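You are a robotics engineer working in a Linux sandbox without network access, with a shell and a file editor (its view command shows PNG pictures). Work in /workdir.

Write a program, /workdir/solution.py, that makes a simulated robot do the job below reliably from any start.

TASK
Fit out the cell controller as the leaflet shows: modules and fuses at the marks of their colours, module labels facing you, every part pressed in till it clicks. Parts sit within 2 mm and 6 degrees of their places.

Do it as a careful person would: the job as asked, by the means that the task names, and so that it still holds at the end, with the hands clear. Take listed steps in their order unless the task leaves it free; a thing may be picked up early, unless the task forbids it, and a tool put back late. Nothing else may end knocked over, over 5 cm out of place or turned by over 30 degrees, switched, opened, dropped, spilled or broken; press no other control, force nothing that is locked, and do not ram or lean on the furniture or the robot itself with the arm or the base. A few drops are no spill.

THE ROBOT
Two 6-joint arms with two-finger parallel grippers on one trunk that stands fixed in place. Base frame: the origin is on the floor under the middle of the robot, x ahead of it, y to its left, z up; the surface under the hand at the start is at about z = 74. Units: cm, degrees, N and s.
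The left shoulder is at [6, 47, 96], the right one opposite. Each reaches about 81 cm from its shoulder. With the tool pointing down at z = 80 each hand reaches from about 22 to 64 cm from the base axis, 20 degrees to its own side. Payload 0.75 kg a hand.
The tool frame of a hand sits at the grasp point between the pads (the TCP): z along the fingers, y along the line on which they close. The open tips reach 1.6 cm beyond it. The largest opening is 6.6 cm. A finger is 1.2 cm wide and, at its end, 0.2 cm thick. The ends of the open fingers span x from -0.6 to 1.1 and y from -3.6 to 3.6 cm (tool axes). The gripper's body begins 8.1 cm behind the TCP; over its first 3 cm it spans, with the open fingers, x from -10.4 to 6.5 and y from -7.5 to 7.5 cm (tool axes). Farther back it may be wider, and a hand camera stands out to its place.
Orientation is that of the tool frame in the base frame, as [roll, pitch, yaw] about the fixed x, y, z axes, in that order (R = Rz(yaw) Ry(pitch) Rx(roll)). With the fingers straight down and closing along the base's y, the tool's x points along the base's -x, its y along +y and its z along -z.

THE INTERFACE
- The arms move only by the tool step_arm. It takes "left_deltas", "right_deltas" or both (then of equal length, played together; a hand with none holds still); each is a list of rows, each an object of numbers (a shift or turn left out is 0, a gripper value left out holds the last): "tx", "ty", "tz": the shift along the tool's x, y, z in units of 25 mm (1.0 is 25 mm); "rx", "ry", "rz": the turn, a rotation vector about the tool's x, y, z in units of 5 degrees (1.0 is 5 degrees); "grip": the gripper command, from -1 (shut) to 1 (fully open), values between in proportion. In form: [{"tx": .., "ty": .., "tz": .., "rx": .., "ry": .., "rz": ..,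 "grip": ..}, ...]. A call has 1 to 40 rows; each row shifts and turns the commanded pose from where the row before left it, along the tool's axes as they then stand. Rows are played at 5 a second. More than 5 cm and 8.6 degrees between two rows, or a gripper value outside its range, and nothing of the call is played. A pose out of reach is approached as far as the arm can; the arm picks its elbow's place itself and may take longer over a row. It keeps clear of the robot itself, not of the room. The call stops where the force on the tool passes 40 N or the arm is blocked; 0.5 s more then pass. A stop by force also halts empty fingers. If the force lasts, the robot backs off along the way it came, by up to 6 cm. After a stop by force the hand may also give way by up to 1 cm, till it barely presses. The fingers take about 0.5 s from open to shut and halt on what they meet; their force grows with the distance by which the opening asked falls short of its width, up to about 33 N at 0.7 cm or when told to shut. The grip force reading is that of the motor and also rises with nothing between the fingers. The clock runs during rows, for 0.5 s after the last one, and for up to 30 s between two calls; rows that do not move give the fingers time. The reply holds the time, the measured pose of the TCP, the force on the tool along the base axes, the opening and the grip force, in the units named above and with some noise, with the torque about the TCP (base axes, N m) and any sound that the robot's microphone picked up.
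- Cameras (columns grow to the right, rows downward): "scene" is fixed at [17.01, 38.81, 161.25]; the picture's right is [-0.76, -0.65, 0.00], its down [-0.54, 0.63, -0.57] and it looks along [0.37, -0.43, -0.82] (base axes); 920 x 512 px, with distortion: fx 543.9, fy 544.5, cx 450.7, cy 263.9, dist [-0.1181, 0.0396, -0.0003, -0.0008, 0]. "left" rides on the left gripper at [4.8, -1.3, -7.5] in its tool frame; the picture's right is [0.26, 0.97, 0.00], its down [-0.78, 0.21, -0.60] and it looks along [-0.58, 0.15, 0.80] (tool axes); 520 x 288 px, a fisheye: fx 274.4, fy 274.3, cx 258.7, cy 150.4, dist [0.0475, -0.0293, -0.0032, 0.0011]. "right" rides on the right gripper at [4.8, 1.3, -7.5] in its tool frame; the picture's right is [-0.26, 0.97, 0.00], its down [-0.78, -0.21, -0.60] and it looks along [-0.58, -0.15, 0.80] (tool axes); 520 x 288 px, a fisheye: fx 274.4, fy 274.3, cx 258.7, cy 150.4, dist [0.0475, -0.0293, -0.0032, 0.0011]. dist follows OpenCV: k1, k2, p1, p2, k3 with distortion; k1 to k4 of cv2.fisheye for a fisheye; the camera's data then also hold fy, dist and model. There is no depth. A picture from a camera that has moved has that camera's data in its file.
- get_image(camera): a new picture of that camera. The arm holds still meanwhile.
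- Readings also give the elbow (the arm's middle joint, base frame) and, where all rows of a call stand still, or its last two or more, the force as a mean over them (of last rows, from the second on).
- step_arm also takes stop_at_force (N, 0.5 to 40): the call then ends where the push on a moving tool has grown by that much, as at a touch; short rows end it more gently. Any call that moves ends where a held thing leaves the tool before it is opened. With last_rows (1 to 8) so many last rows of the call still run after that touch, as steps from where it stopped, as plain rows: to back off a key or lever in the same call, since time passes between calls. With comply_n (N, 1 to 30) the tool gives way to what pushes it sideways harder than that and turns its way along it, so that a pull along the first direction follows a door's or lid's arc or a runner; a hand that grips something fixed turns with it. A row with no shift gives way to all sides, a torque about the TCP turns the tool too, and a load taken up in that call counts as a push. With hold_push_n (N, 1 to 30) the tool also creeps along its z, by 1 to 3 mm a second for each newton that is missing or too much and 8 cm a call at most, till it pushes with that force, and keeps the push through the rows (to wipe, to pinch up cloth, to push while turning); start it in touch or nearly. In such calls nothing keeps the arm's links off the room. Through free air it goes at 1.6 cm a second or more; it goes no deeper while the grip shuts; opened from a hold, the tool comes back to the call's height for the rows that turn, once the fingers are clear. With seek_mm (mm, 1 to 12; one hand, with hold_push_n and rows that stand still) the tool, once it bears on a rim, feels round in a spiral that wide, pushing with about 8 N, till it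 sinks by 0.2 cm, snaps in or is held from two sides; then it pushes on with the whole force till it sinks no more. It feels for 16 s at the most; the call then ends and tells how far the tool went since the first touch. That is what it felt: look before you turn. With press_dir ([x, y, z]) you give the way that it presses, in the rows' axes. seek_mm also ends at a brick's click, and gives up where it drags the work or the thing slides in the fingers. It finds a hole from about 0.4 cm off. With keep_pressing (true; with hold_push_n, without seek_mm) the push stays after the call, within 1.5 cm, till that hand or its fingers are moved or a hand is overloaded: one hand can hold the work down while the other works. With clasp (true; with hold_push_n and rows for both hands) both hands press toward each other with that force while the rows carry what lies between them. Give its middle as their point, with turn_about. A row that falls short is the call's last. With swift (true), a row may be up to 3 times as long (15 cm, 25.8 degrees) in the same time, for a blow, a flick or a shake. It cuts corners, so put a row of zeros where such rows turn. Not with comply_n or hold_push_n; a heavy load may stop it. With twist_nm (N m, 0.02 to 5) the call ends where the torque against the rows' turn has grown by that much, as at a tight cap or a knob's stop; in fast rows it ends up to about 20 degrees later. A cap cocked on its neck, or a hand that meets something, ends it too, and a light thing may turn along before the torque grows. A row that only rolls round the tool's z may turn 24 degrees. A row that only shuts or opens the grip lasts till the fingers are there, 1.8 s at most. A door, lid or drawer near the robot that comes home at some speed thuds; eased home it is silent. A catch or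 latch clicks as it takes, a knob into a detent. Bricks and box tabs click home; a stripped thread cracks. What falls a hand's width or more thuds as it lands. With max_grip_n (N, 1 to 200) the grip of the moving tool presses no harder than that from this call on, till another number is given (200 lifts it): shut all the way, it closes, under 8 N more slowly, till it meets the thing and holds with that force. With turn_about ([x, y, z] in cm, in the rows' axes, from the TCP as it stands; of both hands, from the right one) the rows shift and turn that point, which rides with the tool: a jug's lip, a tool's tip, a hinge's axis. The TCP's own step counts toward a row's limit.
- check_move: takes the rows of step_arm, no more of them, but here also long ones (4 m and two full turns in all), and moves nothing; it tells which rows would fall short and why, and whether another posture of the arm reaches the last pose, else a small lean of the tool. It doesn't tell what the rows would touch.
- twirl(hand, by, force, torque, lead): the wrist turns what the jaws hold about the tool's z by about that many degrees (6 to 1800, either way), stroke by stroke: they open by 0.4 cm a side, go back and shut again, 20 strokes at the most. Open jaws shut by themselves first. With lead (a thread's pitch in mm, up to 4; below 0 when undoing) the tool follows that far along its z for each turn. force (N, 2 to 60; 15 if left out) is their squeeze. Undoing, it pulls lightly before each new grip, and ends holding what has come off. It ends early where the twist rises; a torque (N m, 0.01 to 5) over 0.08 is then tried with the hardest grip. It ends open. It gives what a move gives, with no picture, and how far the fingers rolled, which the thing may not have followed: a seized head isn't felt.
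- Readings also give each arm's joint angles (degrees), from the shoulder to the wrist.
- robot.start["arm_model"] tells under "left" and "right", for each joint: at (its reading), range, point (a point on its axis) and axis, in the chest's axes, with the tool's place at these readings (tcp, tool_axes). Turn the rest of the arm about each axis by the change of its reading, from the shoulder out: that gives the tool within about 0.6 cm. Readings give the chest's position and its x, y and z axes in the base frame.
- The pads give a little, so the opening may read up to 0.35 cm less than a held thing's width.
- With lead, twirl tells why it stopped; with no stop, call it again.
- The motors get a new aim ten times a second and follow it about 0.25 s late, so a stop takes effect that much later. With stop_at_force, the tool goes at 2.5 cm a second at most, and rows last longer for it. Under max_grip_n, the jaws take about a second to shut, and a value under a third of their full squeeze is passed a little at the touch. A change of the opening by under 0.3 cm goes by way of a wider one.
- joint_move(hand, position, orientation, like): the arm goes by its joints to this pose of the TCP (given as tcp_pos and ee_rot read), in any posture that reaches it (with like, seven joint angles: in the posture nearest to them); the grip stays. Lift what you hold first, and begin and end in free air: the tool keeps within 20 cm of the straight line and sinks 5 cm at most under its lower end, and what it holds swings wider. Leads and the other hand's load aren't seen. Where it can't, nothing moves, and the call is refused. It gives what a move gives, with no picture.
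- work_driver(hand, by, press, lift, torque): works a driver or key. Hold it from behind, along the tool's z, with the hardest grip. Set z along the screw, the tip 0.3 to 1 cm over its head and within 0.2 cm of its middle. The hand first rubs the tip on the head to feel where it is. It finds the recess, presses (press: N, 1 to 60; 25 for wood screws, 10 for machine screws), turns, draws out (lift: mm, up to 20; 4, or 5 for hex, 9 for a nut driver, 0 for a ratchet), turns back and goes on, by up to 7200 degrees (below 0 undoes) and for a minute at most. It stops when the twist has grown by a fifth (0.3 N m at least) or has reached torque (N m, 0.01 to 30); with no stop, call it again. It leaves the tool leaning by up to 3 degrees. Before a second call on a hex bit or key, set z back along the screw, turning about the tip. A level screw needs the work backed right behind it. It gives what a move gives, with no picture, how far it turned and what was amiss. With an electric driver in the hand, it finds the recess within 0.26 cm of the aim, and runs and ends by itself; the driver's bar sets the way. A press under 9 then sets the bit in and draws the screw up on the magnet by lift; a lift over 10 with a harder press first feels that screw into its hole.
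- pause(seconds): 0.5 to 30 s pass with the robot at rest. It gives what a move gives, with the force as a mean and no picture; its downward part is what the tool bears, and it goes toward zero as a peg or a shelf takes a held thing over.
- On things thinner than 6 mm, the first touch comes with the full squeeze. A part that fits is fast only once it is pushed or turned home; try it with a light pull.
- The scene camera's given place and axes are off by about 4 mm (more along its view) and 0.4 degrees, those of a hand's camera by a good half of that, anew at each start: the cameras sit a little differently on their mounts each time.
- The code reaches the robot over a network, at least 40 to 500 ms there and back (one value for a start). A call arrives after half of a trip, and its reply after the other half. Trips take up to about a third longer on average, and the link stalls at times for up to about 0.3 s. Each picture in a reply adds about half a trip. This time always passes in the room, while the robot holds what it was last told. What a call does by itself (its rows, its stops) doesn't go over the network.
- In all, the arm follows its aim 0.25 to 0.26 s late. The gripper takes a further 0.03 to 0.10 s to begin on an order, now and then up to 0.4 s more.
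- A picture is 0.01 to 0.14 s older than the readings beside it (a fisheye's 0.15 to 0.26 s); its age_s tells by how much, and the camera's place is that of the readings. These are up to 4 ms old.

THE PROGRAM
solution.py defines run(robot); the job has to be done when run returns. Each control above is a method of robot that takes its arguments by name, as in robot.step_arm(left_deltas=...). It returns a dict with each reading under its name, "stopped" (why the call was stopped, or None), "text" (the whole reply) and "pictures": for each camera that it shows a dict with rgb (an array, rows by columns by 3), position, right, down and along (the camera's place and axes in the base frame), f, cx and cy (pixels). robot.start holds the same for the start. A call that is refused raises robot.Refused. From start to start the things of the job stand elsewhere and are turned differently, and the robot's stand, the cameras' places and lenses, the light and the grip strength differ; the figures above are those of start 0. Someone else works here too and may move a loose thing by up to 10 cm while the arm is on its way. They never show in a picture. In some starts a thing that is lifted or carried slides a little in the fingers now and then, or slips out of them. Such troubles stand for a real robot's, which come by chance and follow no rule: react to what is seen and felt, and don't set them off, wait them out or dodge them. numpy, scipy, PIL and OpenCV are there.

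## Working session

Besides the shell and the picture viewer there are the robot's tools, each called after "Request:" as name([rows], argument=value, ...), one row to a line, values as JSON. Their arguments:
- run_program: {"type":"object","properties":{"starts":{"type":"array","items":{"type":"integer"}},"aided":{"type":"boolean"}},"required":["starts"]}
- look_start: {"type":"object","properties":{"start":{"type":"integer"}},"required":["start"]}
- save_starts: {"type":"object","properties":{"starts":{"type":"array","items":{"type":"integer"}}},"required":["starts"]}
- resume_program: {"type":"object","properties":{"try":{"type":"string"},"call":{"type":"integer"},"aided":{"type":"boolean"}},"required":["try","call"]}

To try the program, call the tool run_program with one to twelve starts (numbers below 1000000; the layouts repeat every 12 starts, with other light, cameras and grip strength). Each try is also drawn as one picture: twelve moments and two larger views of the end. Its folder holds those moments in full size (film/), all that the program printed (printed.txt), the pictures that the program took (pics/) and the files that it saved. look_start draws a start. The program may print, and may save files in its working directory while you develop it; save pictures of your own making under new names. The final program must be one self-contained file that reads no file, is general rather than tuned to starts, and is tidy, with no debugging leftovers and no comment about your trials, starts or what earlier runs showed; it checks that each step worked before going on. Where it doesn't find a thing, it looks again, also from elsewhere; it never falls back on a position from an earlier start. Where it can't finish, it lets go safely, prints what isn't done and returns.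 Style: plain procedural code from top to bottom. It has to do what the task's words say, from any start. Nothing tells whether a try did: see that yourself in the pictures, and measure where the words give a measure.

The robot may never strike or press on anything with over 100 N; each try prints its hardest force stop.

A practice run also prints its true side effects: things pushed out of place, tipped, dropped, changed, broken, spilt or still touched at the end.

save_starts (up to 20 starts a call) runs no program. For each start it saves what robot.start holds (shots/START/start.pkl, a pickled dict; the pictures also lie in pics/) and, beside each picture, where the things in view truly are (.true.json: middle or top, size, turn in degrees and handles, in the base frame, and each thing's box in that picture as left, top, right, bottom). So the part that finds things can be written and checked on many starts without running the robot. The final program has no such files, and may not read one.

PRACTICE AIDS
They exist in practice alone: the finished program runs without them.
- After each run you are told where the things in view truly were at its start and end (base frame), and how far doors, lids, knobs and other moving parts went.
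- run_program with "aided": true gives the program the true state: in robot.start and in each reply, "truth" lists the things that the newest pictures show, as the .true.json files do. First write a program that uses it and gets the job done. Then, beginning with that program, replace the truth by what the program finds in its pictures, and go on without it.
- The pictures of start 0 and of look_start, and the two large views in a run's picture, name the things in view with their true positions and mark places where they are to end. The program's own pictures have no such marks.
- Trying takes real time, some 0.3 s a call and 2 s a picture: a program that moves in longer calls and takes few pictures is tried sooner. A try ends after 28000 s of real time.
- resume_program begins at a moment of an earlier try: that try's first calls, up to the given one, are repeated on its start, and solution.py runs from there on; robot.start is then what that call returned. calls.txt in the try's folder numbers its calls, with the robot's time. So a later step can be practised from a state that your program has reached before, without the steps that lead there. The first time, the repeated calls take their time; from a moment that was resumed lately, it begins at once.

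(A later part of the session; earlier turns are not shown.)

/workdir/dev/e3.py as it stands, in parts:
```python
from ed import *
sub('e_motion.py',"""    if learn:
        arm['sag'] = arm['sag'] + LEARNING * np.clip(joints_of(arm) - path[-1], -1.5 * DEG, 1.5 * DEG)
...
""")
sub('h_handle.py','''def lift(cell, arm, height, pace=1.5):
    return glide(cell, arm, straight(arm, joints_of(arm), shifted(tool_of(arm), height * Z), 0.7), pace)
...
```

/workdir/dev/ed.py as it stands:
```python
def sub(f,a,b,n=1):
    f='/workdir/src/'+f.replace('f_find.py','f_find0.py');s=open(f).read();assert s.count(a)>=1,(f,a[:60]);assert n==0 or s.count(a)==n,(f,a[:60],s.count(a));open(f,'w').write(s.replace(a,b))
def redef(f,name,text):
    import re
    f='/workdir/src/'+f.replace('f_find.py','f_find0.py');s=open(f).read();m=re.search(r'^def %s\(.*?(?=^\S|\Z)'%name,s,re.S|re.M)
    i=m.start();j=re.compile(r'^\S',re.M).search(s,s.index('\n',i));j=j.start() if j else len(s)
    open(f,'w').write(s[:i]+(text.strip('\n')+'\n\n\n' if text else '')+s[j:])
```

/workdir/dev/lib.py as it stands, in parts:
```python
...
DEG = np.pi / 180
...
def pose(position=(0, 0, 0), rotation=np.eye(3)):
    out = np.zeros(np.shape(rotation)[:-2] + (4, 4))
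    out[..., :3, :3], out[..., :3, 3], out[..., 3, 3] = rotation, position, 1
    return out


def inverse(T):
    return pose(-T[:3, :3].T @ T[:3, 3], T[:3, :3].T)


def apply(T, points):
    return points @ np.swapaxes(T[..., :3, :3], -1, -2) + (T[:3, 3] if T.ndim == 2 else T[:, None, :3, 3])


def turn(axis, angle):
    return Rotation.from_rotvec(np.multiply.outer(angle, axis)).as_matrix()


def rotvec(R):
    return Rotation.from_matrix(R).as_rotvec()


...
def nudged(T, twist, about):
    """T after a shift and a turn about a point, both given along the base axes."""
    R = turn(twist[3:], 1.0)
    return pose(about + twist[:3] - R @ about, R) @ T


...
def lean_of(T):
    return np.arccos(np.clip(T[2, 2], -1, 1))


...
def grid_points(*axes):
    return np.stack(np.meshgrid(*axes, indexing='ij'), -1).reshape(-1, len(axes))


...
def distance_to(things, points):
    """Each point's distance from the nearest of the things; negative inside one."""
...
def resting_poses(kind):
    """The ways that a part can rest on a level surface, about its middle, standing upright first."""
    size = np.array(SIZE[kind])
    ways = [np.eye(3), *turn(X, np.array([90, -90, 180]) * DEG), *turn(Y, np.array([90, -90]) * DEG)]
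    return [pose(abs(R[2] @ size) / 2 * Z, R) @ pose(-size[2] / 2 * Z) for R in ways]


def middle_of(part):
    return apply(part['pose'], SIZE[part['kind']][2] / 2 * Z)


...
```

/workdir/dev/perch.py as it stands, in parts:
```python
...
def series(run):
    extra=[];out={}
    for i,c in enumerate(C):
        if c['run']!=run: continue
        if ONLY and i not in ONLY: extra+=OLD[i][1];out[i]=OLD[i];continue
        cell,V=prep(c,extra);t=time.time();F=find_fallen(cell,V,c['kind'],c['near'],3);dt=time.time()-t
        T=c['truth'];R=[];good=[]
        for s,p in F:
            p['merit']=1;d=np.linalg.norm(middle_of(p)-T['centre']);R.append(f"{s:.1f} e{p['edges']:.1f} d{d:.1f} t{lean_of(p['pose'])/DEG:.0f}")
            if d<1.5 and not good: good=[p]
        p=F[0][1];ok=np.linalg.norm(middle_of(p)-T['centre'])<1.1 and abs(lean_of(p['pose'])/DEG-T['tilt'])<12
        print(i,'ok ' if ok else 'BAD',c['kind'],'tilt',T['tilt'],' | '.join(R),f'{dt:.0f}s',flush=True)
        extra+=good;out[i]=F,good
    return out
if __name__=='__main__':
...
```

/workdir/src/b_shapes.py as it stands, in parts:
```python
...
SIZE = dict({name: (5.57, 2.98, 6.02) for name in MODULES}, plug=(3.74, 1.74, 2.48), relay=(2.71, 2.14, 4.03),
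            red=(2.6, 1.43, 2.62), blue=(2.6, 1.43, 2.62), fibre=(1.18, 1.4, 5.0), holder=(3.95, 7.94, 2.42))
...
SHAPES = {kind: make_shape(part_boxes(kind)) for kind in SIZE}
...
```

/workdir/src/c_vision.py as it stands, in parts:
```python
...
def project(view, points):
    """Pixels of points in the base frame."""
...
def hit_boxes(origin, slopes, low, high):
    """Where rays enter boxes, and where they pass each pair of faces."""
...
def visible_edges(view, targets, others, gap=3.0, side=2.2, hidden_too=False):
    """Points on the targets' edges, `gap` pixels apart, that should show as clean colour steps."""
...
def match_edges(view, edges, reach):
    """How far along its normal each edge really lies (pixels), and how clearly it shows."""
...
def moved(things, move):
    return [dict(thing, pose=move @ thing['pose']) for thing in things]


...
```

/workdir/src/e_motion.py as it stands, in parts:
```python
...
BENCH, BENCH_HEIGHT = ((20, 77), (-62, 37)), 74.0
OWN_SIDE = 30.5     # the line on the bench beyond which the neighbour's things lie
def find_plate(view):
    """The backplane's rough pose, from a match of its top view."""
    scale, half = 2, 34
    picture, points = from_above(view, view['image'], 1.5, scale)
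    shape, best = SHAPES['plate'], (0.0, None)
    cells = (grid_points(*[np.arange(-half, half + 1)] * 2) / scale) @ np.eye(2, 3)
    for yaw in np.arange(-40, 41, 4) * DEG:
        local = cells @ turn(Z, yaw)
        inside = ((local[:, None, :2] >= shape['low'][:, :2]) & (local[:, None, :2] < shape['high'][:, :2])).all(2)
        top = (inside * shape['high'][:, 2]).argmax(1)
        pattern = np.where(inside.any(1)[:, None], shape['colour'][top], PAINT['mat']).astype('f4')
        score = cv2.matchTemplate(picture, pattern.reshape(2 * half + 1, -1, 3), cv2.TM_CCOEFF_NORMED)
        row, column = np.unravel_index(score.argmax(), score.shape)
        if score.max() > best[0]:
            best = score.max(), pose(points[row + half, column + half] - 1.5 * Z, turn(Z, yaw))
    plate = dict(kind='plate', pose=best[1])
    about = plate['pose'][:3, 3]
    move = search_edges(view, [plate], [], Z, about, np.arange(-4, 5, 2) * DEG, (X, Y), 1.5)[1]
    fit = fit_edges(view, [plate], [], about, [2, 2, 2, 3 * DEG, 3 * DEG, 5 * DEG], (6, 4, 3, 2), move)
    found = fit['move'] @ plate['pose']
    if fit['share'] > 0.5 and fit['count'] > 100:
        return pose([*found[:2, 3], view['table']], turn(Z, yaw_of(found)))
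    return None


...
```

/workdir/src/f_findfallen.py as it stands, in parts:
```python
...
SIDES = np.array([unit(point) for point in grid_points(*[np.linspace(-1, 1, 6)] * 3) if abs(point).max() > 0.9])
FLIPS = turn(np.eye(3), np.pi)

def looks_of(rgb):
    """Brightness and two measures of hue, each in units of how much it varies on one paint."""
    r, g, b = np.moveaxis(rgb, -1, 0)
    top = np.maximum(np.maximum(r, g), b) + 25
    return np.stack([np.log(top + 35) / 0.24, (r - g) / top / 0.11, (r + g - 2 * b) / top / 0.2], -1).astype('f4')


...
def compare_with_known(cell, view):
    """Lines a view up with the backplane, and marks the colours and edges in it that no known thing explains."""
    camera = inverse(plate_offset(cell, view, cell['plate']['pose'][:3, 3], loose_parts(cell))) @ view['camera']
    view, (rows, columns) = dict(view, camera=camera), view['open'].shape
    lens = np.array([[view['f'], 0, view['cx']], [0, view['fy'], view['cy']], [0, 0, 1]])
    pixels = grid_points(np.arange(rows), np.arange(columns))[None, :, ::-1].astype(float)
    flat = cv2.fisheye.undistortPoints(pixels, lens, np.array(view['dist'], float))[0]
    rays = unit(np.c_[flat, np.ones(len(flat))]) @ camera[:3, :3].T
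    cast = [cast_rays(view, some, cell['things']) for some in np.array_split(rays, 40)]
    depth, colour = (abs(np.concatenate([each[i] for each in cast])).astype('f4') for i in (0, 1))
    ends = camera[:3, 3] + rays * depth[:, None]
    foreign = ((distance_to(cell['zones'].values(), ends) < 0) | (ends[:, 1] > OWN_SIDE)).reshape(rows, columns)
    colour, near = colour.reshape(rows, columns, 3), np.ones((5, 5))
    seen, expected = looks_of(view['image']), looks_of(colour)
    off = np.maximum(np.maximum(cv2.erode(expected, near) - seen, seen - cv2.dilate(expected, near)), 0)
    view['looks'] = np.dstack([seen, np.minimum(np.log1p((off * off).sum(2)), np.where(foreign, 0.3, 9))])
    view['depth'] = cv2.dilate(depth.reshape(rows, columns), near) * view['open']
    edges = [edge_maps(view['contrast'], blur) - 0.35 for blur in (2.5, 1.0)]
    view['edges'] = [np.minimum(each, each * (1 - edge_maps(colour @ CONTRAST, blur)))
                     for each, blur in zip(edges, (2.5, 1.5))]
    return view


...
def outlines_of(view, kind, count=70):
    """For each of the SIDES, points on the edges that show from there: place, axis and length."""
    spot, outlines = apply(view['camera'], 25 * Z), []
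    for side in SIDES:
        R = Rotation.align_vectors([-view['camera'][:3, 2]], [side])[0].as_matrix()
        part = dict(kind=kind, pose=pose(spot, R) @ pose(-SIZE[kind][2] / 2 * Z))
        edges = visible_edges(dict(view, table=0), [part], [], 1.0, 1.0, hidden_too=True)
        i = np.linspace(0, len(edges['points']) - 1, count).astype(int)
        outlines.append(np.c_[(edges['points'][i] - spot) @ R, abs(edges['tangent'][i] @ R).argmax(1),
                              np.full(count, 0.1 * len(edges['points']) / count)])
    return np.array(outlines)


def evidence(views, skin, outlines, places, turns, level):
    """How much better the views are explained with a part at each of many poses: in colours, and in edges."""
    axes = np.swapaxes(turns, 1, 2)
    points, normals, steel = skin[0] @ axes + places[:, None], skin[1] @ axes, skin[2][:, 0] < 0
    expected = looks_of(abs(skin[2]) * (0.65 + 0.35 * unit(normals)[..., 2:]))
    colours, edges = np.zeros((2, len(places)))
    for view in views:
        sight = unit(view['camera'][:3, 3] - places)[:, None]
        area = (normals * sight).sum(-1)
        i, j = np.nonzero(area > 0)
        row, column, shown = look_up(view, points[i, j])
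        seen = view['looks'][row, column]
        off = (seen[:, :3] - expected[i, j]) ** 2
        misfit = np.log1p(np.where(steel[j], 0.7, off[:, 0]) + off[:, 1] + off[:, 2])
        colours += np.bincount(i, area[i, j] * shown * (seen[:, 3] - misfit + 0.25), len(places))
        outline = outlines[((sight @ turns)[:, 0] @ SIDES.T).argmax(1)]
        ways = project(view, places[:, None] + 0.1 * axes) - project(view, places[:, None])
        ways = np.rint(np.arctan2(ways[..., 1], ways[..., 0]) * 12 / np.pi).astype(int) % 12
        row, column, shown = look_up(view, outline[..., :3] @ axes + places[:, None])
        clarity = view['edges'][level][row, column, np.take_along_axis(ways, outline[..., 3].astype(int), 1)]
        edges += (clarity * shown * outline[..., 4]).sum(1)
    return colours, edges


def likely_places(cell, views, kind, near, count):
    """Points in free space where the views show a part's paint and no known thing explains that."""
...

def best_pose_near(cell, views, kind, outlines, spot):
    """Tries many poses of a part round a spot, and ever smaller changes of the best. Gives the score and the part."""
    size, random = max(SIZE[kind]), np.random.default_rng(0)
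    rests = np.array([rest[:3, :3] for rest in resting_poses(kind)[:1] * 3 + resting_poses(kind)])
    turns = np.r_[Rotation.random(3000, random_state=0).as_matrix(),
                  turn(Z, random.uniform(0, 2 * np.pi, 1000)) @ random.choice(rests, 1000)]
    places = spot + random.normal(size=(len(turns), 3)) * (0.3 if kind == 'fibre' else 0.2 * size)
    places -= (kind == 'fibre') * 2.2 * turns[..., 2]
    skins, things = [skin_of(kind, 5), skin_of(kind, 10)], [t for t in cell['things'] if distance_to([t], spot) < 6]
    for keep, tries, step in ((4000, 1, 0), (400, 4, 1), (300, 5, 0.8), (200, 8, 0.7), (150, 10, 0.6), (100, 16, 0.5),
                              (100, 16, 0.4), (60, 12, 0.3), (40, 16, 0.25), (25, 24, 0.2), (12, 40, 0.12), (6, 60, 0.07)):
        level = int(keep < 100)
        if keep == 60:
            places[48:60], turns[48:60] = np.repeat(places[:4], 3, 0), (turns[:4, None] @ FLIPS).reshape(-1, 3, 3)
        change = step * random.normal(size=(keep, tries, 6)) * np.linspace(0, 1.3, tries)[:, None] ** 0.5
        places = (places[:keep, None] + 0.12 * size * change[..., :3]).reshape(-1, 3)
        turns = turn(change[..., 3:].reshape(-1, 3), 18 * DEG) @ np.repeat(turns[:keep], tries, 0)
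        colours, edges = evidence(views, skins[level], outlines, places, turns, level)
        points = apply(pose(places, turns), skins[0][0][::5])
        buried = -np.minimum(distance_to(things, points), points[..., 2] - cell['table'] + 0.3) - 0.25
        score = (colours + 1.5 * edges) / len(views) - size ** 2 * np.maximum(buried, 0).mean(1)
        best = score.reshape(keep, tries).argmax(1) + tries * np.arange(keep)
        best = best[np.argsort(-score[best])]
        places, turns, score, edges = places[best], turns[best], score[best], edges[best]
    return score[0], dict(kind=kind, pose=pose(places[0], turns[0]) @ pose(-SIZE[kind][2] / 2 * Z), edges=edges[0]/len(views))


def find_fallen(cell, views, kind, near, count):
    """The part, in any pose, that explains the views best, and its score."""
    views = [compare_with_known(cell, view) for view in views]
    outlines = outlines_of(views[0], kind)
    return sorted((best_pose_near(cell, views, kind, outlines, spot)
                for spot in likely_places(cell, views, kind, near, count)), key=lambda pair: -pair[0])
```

View /workdir/v/a.png

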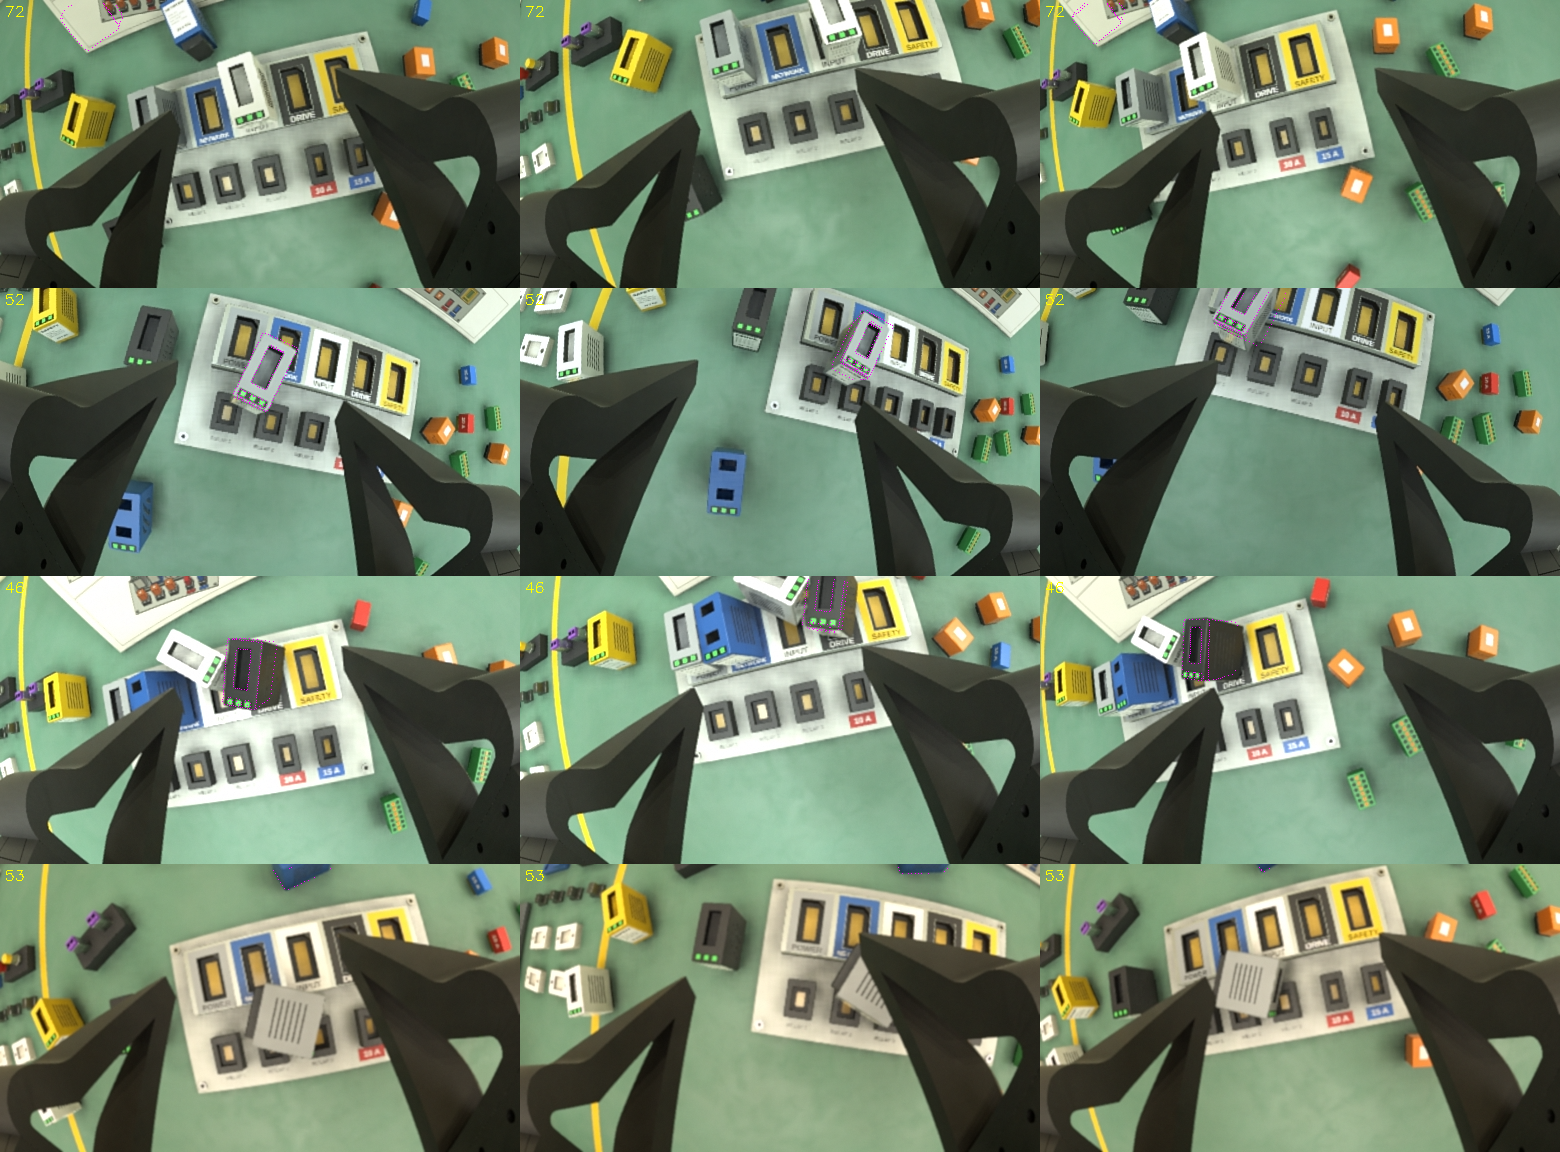

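```bash
cd /workdir/dev; python3 - <<'EOF'
from ed import sub,redef
redef('c_vision.py','fit_edges','''
def edge_errors(view, points, normal, wanted, centre):
    """How far edge points lie from where the picture shows them, and how a move about `centre` changes that."""
    pixels = project(view, points)
    slope = np.stack([((project(view, points + 1e-3 * e) - pixels) * normal).sum(1) for e in (X, Y, Z)], 1) * 1e3
    return np.c_[((wanted - pixels) * normal).sum(1), slope, np.cross(points - centre, slope)]


def fit_edges(views, targets, others, about, spread, reaches, move=np.eye(4), axes=np.eye(3)):
    """The rigid move of the targets that lays their edges best on those in the views.

    `spread` is how far they may be off: shifts along `axes`, and turns about these at the point `about`.
    The result tells the move, its covariance, and how many and what share of the edges were found.
    """
    both = np.kron(np.eye(2), axes)
    prior = both @ np.diag(1 / np.square(spread)) @ both.T
    result = dict(move=move, covariance=np.linalg.inv(prior), count=0, share=0.0, scatter=1.0)
    for reach in reaches:
        matches, clarity = [], []
        for view in views:
            edges = visible_edges(view, moved(targets, move), others)
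            if len(edges['points']) >= 8:
                offset, clear = match_edges(view, edges, reach)
                wanted, clarity = edges['pixels'] + offset[:, None] * edges['normal'], np.r_[clarity, clear]
                matches.append((view, apply(inverse(move), edges['points']), edges['normal'], wanted))
        if not matches:
            return dict(result, count=0, share=0.0)
        for _ in range(4):
            centre = apply(move, about)
            rows = np.vstack([edge_errors(view, apply(move, rest), normal, wanted, centre)
                              for view, rest, normal, wanted in matches])
            error, J = rows[:, 0], rows[:, 1:]
            weight = clarity / (1 + (error / (0.25 * reach)) ** 2)
            covariance = np.linalg.inv((J.T * weight) @ J + prior)
            so_far = np.r_[centre - about, rotvec(move[:3, :3])]
            move = nudged(move, covariance @ ((J.T * weight) @ error - prior @ so_far), centre)
        found = (abs(error) < 1) & (clarity > 0)
        result = dict(move=move, covariance=covariance, count=int(found.sum()), share=found.mean(),
                      scatter=np.minimum(abs(error), 1).mean())
    return result
''')
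for f in ('e_motion.py','f_find.py','h_handle.py'): sub(f,'fit_edges(view, ','fit_edges([view], ',0)
F='f_findfallen.py'
sub(F,"""    foreign = ((distance_to(cell['zones'].values(), ends) < 0) | (ends[:, 1] > OWN_SIDE)).reshape(rows, columns)
""","""    behind = apply(inverse(cell['zones']['leaflet']['pose']), ends)[:, 0] > 0
    foreign = (behind | (ends[:, 0] < BENCH[0][0]) | (ends[:, 1] > OWN_SIDE)).reshape(rows, columns)
""")
redef(F,'skin_of','''
def skin_of(kind):
    """Patches of a part's skin: where they lie from its middle, their areas along their normals, and their colours."""
    shape, size, rows = SHAPES[kind], np.array(SIZE[kind]), []
    for normal in (X, Y, Z, -X, -Y, -Z):
        counts = np.where(normal == 0, np.ceil(5 * size / size.prod() ** (1 / 3)), 1)
        area = size.prod() / abs(normal @ size) / counts.prod()
        for middle in grid_points(*((np.arange(n) + 0.5) / n - 0.5 for n in counts)):
            starts = (middle + normal + grid_points(*[[-0.33, 0, 0.33]] * 3) * (normal == 0) / counts) * size
            slopes = np.tile(1 / (1e-9 - normal), (len(starts), 1))
            enter = hit_boxes(starts[:, None] + size[2] / 2 * Z, slopes, shape['low'], shape['high'])[0]
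            hit = np.isfinite(enter.min(1))
            if hit.any():
                depth = np.minimum(enter.min(1, keepdims=True), abs(normal @ size) / 2 + 0.9)
                rows.append(np.r_[(starts - depth * normal)[hit].mean(0), hit.mean() * area * normal,
                                  shape['colour'][enter.argmin(1)[hit]].mean(0)])
    return np.hsplit(np.array(rows), 3)
''')
sub(F,"[part], [], 1.0, 1.0, hidden_too=True)","[part], [], 1.0, 1.8, hidden_too=True)")
sub(F,"seen, expected = looks_of(view['image']), looks_of(colour)","seen, expected = looks_of(cv2.GaussianBlur(view['image'], (0, 0), 1.0)), looks_of(colour)")
redef(F,'best_pose_near','''
def best_pose_near(cell, views, kind, spot):
    """Tries many poses of a part round a spot, then ever smaller changes of the best, and fits these to the edges."""
    size, random, middle = max(SIZE[kind]), np.random.default_rng(0), pose(SIZE[kind][2] / 2 * Z)
    skin, outlines = skin_of(kind), outlines_of(views[0], kind)
    things = [thing for thing in cell['things'] if distance_to([thing], spot) < 6]

    def score_of(poses, level):
        points = apply(poses, skin[0][::5])
        buried = -np.minimum(distance_to(things, points), points[..., 2] - cell['table'] + 0.3) - 0.25
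        return evidence(views, skin, outlines, poses, level) - size ** 2 * np.maximum(buried, 0).mean(1)

    rests = np.array([rest[:3, :3] for rest in resting_poses(kind)[:1] * 3 + resting_poses(kind)])
    turns = np.r_[Rotation.random(3000, random_state=0).as_matrix(),
                  turn(Z, random.uniform(0, 2 * np.pi, 1000)) @ random.choice(rests, 1000)]
    places = spot + random.normal(size=(len(turns), 3)) * (0.3 if kind == 'fibre' else 0.2 * size)
    poses = pose(places - (kind == 'fibre') * 2.2 * turns[..., 2], turns)
    for keep, tries, step in ((4000, 1, 0), (400, 4, 1), (300, 5, 0.8), (200, 8, 0.7), (150, 10, 0.6), (100, 16, 0.5),
                              (70, 22, 0.4), (50, 30, 0.3)):
        change = step * random.normal(size=(keep * tries, 6)) * (np.arange(keep * tries) % tries > 0)[:, None]
        poses = np.repeat(poses[:keep], tries, 0) @ pose(0.1 * size * change[:, :3], turn(change[:, 3:], 15 * DEG))
        score = score_of(poses, 0)
        best = score.reshape(keep, tries).argmax(1) + tries * np.arange(keep)
        poses = poses[best[np.argsort(-score[best])]]
    parts = []
    for T in (*poses[:18], *(poses[:2, None] @ FLIPS).reshape(-1, 4, 4)):
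        part = dict(kind=kind, pose=T @ inverse(middle))
        fit = fit_edges(views, [part], cell['things'], T[:3, 3], [0.4] * 3 + [8 * DEG] * 3, (6, 4, 3, 2))
        score = score_of((fit['move'] @ T)[None], 1)[0]
        parts.append(dict(part, pose=fit['move'] @ part['pose'], score=score, quality=fit['share'], count=fit['count']))
    return parts
''')
sub(F,"FLIPS = turn(np.eye(3), np.pi)","FLIPS = pose(rotation=turn(np.eye(3), np.pi))")
sub(F,"def evidence(views, skin, outlines, places, turns, level):","def evidence(views, skin, outlines, poses, level):")
sub(F,"    axes = np.swapaxes(turns, 1, 2)\n","    places, turns, axes = poses[:, :3, 3], poses[:, :3, :3], np.swapaxes(poses[:, :3, :3], 1, 2)\n")
sub(F,"    return colours, edges\n","    return (colours + 1.5 * edges) / len(views)\n")
redef(F,'find_fallen','''
def find_fallen(cell, views, kind, near, count):
    """The part, in any pose, that explains the views best."""
    views = [compare_with_known(cell, view) for view in views]
    return [part for spot in likely_places(cell, views, kind, near, count) for part in best_pose_near(cell, views, kind, spot)]
''')
s=open('perch.py').read()
a=s.index("        T=c['truth']");b=s.index("    return out")
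s=s[:a]+'''        T=c['truth'];F=sorted(F,key=lambda p:-p['score'])
        for p in F: p['merit']=1;p['d']=np.linalg.norm(middle_of(p)-T['centre']);p['dt']=abs(lean_of(p['pose'])/DEG-T['tilt']);p['ok']=p['d']<1.1 and p['dt']<12
        good=[p for p in F if p['ok']][:1];bad=[p for p in F if p['d']>1.5 or p['dt']>25][:1]
        print(i,'ok ' if F[0]['ok'] else 'BAD',c['kind'],'tilt',T['tilt'],' | '.join(f"{p['score']:.1f} q{p['quality']:.2f} n{p['count']} d{p['d']:.1f} t{lean_of(p['pose'])/DEG:.0f}" for p in F[:1]+(bad if F[0]['ok'] else good)),f'{dt:.0f}s',flush=True)
        extra+=good;out[i]=F,good
'''+s[b:]
open('perch.py','w').write(s)
EOF
cd ..; ./mk.sh tr; cd dev; export OMP_NUM_THREADS=1 OPENBLAS_NUM_THREADS=1; time python3 perch.py | sort -n > perch.txt; grep -c ok perch.txt; grep -vE "ok  relay" perch.txt
```

```text
73
0 ok  fibre tilt 89 3.1 q0.89 n73 d0.6 t86 | 2.1 q0.58 n36 d0.9 t153 10s
1 ok  fibre tilt 89 10.4 q0.86 n114 d0.3 t88 | 5.5 q0.58 n78 d1.7 t123 10s
2 ok  plug tilt 0 20.2 q0.95 n267 d0.5 t1 | 14.7 q0.79 n159 d0.9 t179 11s
3 ok  plug tilt 127 28.0 q0.86 n146 d0.6 t123 | 24.1 q0.60 n59 d1.6 t86 11s
4 ok  plug tilt 90 17.8 q0.83 n63 d0.7 t97 | 14.6 q0.42 n40 d0.7 t134 11s
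5 ok  plug tilt 0 15.1 q0.97 n181 d0.6 t1 | 13.9 q0.58 n71 d0.7 t32 11s
9 ok  red tilt 141 8.4 q0.96 n23 d0.5 t142 | 3.2 q0.82 n28 d0.9 t36 11s
10 ok  blue tilt 90 10.6 q0.96 n76 d0.6 t90 | 7.8 q0.67 n45 d0.3 t19 11s
11 ok  fibre tilt 87 12.1 q0.70 n108 d0.3 t79 | 9.3 q0.67 n101 d0.8 t114 11s
12 BAD fibre tilt 87 2.6 q0.62 n32 d1.2 t139 | 2.2 q0.71 n50 d0.4 t83 11s
13 BAD plug tilt 90 5.7 q0.70 n19 d0.6 t113 | 4.6 q0.72 n18 d0.4 t85 9s
14 ok  plug tilt 0 13.5 q0.96 n184 d0.3 t0 | 10.0 q0.85 n173 d0.7 t179 12s
15 ok  plug tilt 0 18.8 q0.91 n181 d0.3 t1 | 15.4 q0.88 n186 d0.7 t179 12s
16 ok  plug tilt 115 28.1 q0.70 n51 d0.3 t116 | 23.1 q0.47 n36 d0.4 t86 11s
20 ok  red tilt 90 9.3 q0.79 n38 d0.2 t90 | 8.5 q0.62 n36 d0.5 t64 10s
21 ok  blue tilt 90 14.8 q0.93 n41 d0.6 t92 | 10.6 q0.51 n32 d0.4 t48 9s
22 ok  fibre tilt 133 2.1 q0.80 n63 d0.7 t137 | 0.5 q0.65 n13 d1.7 t153 10s
23 ok  fibre tilt 89 2.6 q0.96 n79 d0.6 t86 | -1.1 q0.52 n24 d8.9 t167 10s
24 ok  plug tilt 0 14.8 q0.92 n201 d0.9 t2 | 9.8 q0.72 n131 d1.1 t179 11s
25 ok  plug tilt 90 19.0 q0.90 n90 d0.6 t92 | 13.2 q0.46 n52 d0.8 t146 10s
26 ok  plug tilt 9 18.0 q0.93 n169 d0.8 t10 | 13.9 q0.56 n62 d0.8 t35 12s
27 ok  plug tilt 0 16.4 q0.95 n225 d0.7 t1 | 13.0 q0.56 n75 d0.9 t34 11s
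31 ok  red tilt 90 15.0 q0.82 n82 d0.6 t89 | 10.0 q0.50 n37 d0.9 t119 11s
32 ok  blue tilt 90 14.1 q0.91 n70 d0.6 t87 | 7.2 q0.44 n32 d0.5 t24 10s
33 ok  fibre tilt 89 8.4 q0.86 n134 d0.4 t86 | 4.8 q0.51 n27 d1.4 t164 11s
34 ok  fibre tilt 93 8.2 q0.58 n45 d0.6 t94 | 5.9 q0.50 n47 d1.3 t126 9s
35 ok  plug tilt 132 31.8 q0.82 n117 d0.3 t129 | 29.3 q0.57 n60 d0.5 t100 11s
36 ok  plug tilt 30 17.2 q0.88 n102 d0.5 t31 | 13.1 q0.72 n147 d1.0 t150 11s
37 ok  plug tilt 31 22.6 q0.98 n119 d0.3 t28 | 22.5 q0.34 n21 d0.4 t146 11s
38 ok  plug tilt 24 20.6 q0.96 n218 d0.5 t25 | 16.6 q0.65 n148 d1.2 t155 11s
42 ok  red tilt 180 6.1 q1.00 n8 d0.4 t176 | 4.9 q1.00 n11 d1.5 t179 8s
43 ok  blue tilt 90 11.1 q0.80 n61 d0.5 t85 | 8.8 q0.51 n32 d0.8 t16 9s
44 ok  network tilt 21 48.9 q0.88 n250 d0.4 t19 | 40.6 q0.41 n100 d1.6 t18 15s
45 ok  input tilt 0 26.6 q0.93 n277 d0.4 t1 | 12.7 q0.45 n153 d0.6 t85 13s
46 ok  drive tilt 18 23.6 q0.89 n350 d0.3 t17 | 17.8 q0.37 n118 d1.0 t158 13s
50 ok  red tilt 90 10.0 q0.85 n55 d0.3 t88 | 8.4 q0.61 n27 d0.7 t62 11s
51 ok  blue tilt 141 5.0 q0.75 n12 d0.2 t142 | 2.2 q0.29 n17 d11.7 t33 9s
52 ok  power tilt 0 22.6 q0.88 n246 d0.8 t0 | 5.2 q0.47 n86 d0.9 t97 14s
53 BAD network tilt 180 11.0 q0.84 n32 d1.4 t87 | 10.5 q0.73 n11 d1.1 t173 12s
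54 ok  drive tilt 0 21.9 q0.88 n248 d0.9 t1 | 15.8 q0.49 n127 d0.9 t179 13s
58 ok  red tilt 90 14.4 q0.71 n79 d0.7 t90 | 13.0 q0.72 n79 d0.7 t4 8s
59 ok  blue tilt 90 8.4 q0.73 n38 d0.7 t80 | 6.4 q0.50 n26 d1.1 t24 8s
60 ok  fibre tilt 87 8.7 q0.88 n118 d0.7 t82 | 6.7 q0.57 n40 d1.5 t141 11s
61 BAD fibre tilt 89 1.0 q0.59 n43 d1.0 t127 10s
62 ok  plug tilt 90 30.4 q0.72 n81 d0.8 t92 | 28.5 q0.36 n62 d0.7 t128 11s
63 ok  plug tilt 27 21.7 q0.94 n201 d0.7 t27 | 19.2 q0.41 n65 d0.6 t110 11s
64 ok  plug tilt 30 21.5 q0.99 n220 d0.7 t30 | 17.9 q0.87 n154 d1.2 t151 10s
65 ok  plug tilt 0 19.4 q0.91 n212 d0.8 t0 | 15.8 q0.55 n77 d0.7 t31 11s
69 ok  red tilt 90 11.1 q0.76 n45 d0.6 t88 | 8.7 q0.76 n38 d0.7 t6 10s
70 ok  blue tilt 180 3.8 q0.93 n37 d0.8 t178 | -0.5 q0.42 n17 d1.6 t175 9s
71 ok  network tilt 3 32.5 q0.94 n287 d0.4 t2 | 18.2 q0.65 n163 d0.4 t93 15s
72 ok  input tilt 4 25.6 q0.89 n254 d0.5 t3 | 10.4 q0.31 n70 d2.4 t135 12s
73 BAD safety tilt 109 76.2 q0.61 n77 d0.8 t94 | 73.8 q0.61 n69 d0.8 t98 12s
76 ok  red tilt 134 12.9 q0.91 n62 d0.6 t136 | 7.2 q0.54 n35 d0.6 t40 10s
77 ok  blue tilt 121 7.1 q0.85 n57 d0.6 t114 | 0.6 q0.38 n29 d1.5 t87 10s
real	6m57.225s
user	13m2.129s
sys	0m13.968s
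```

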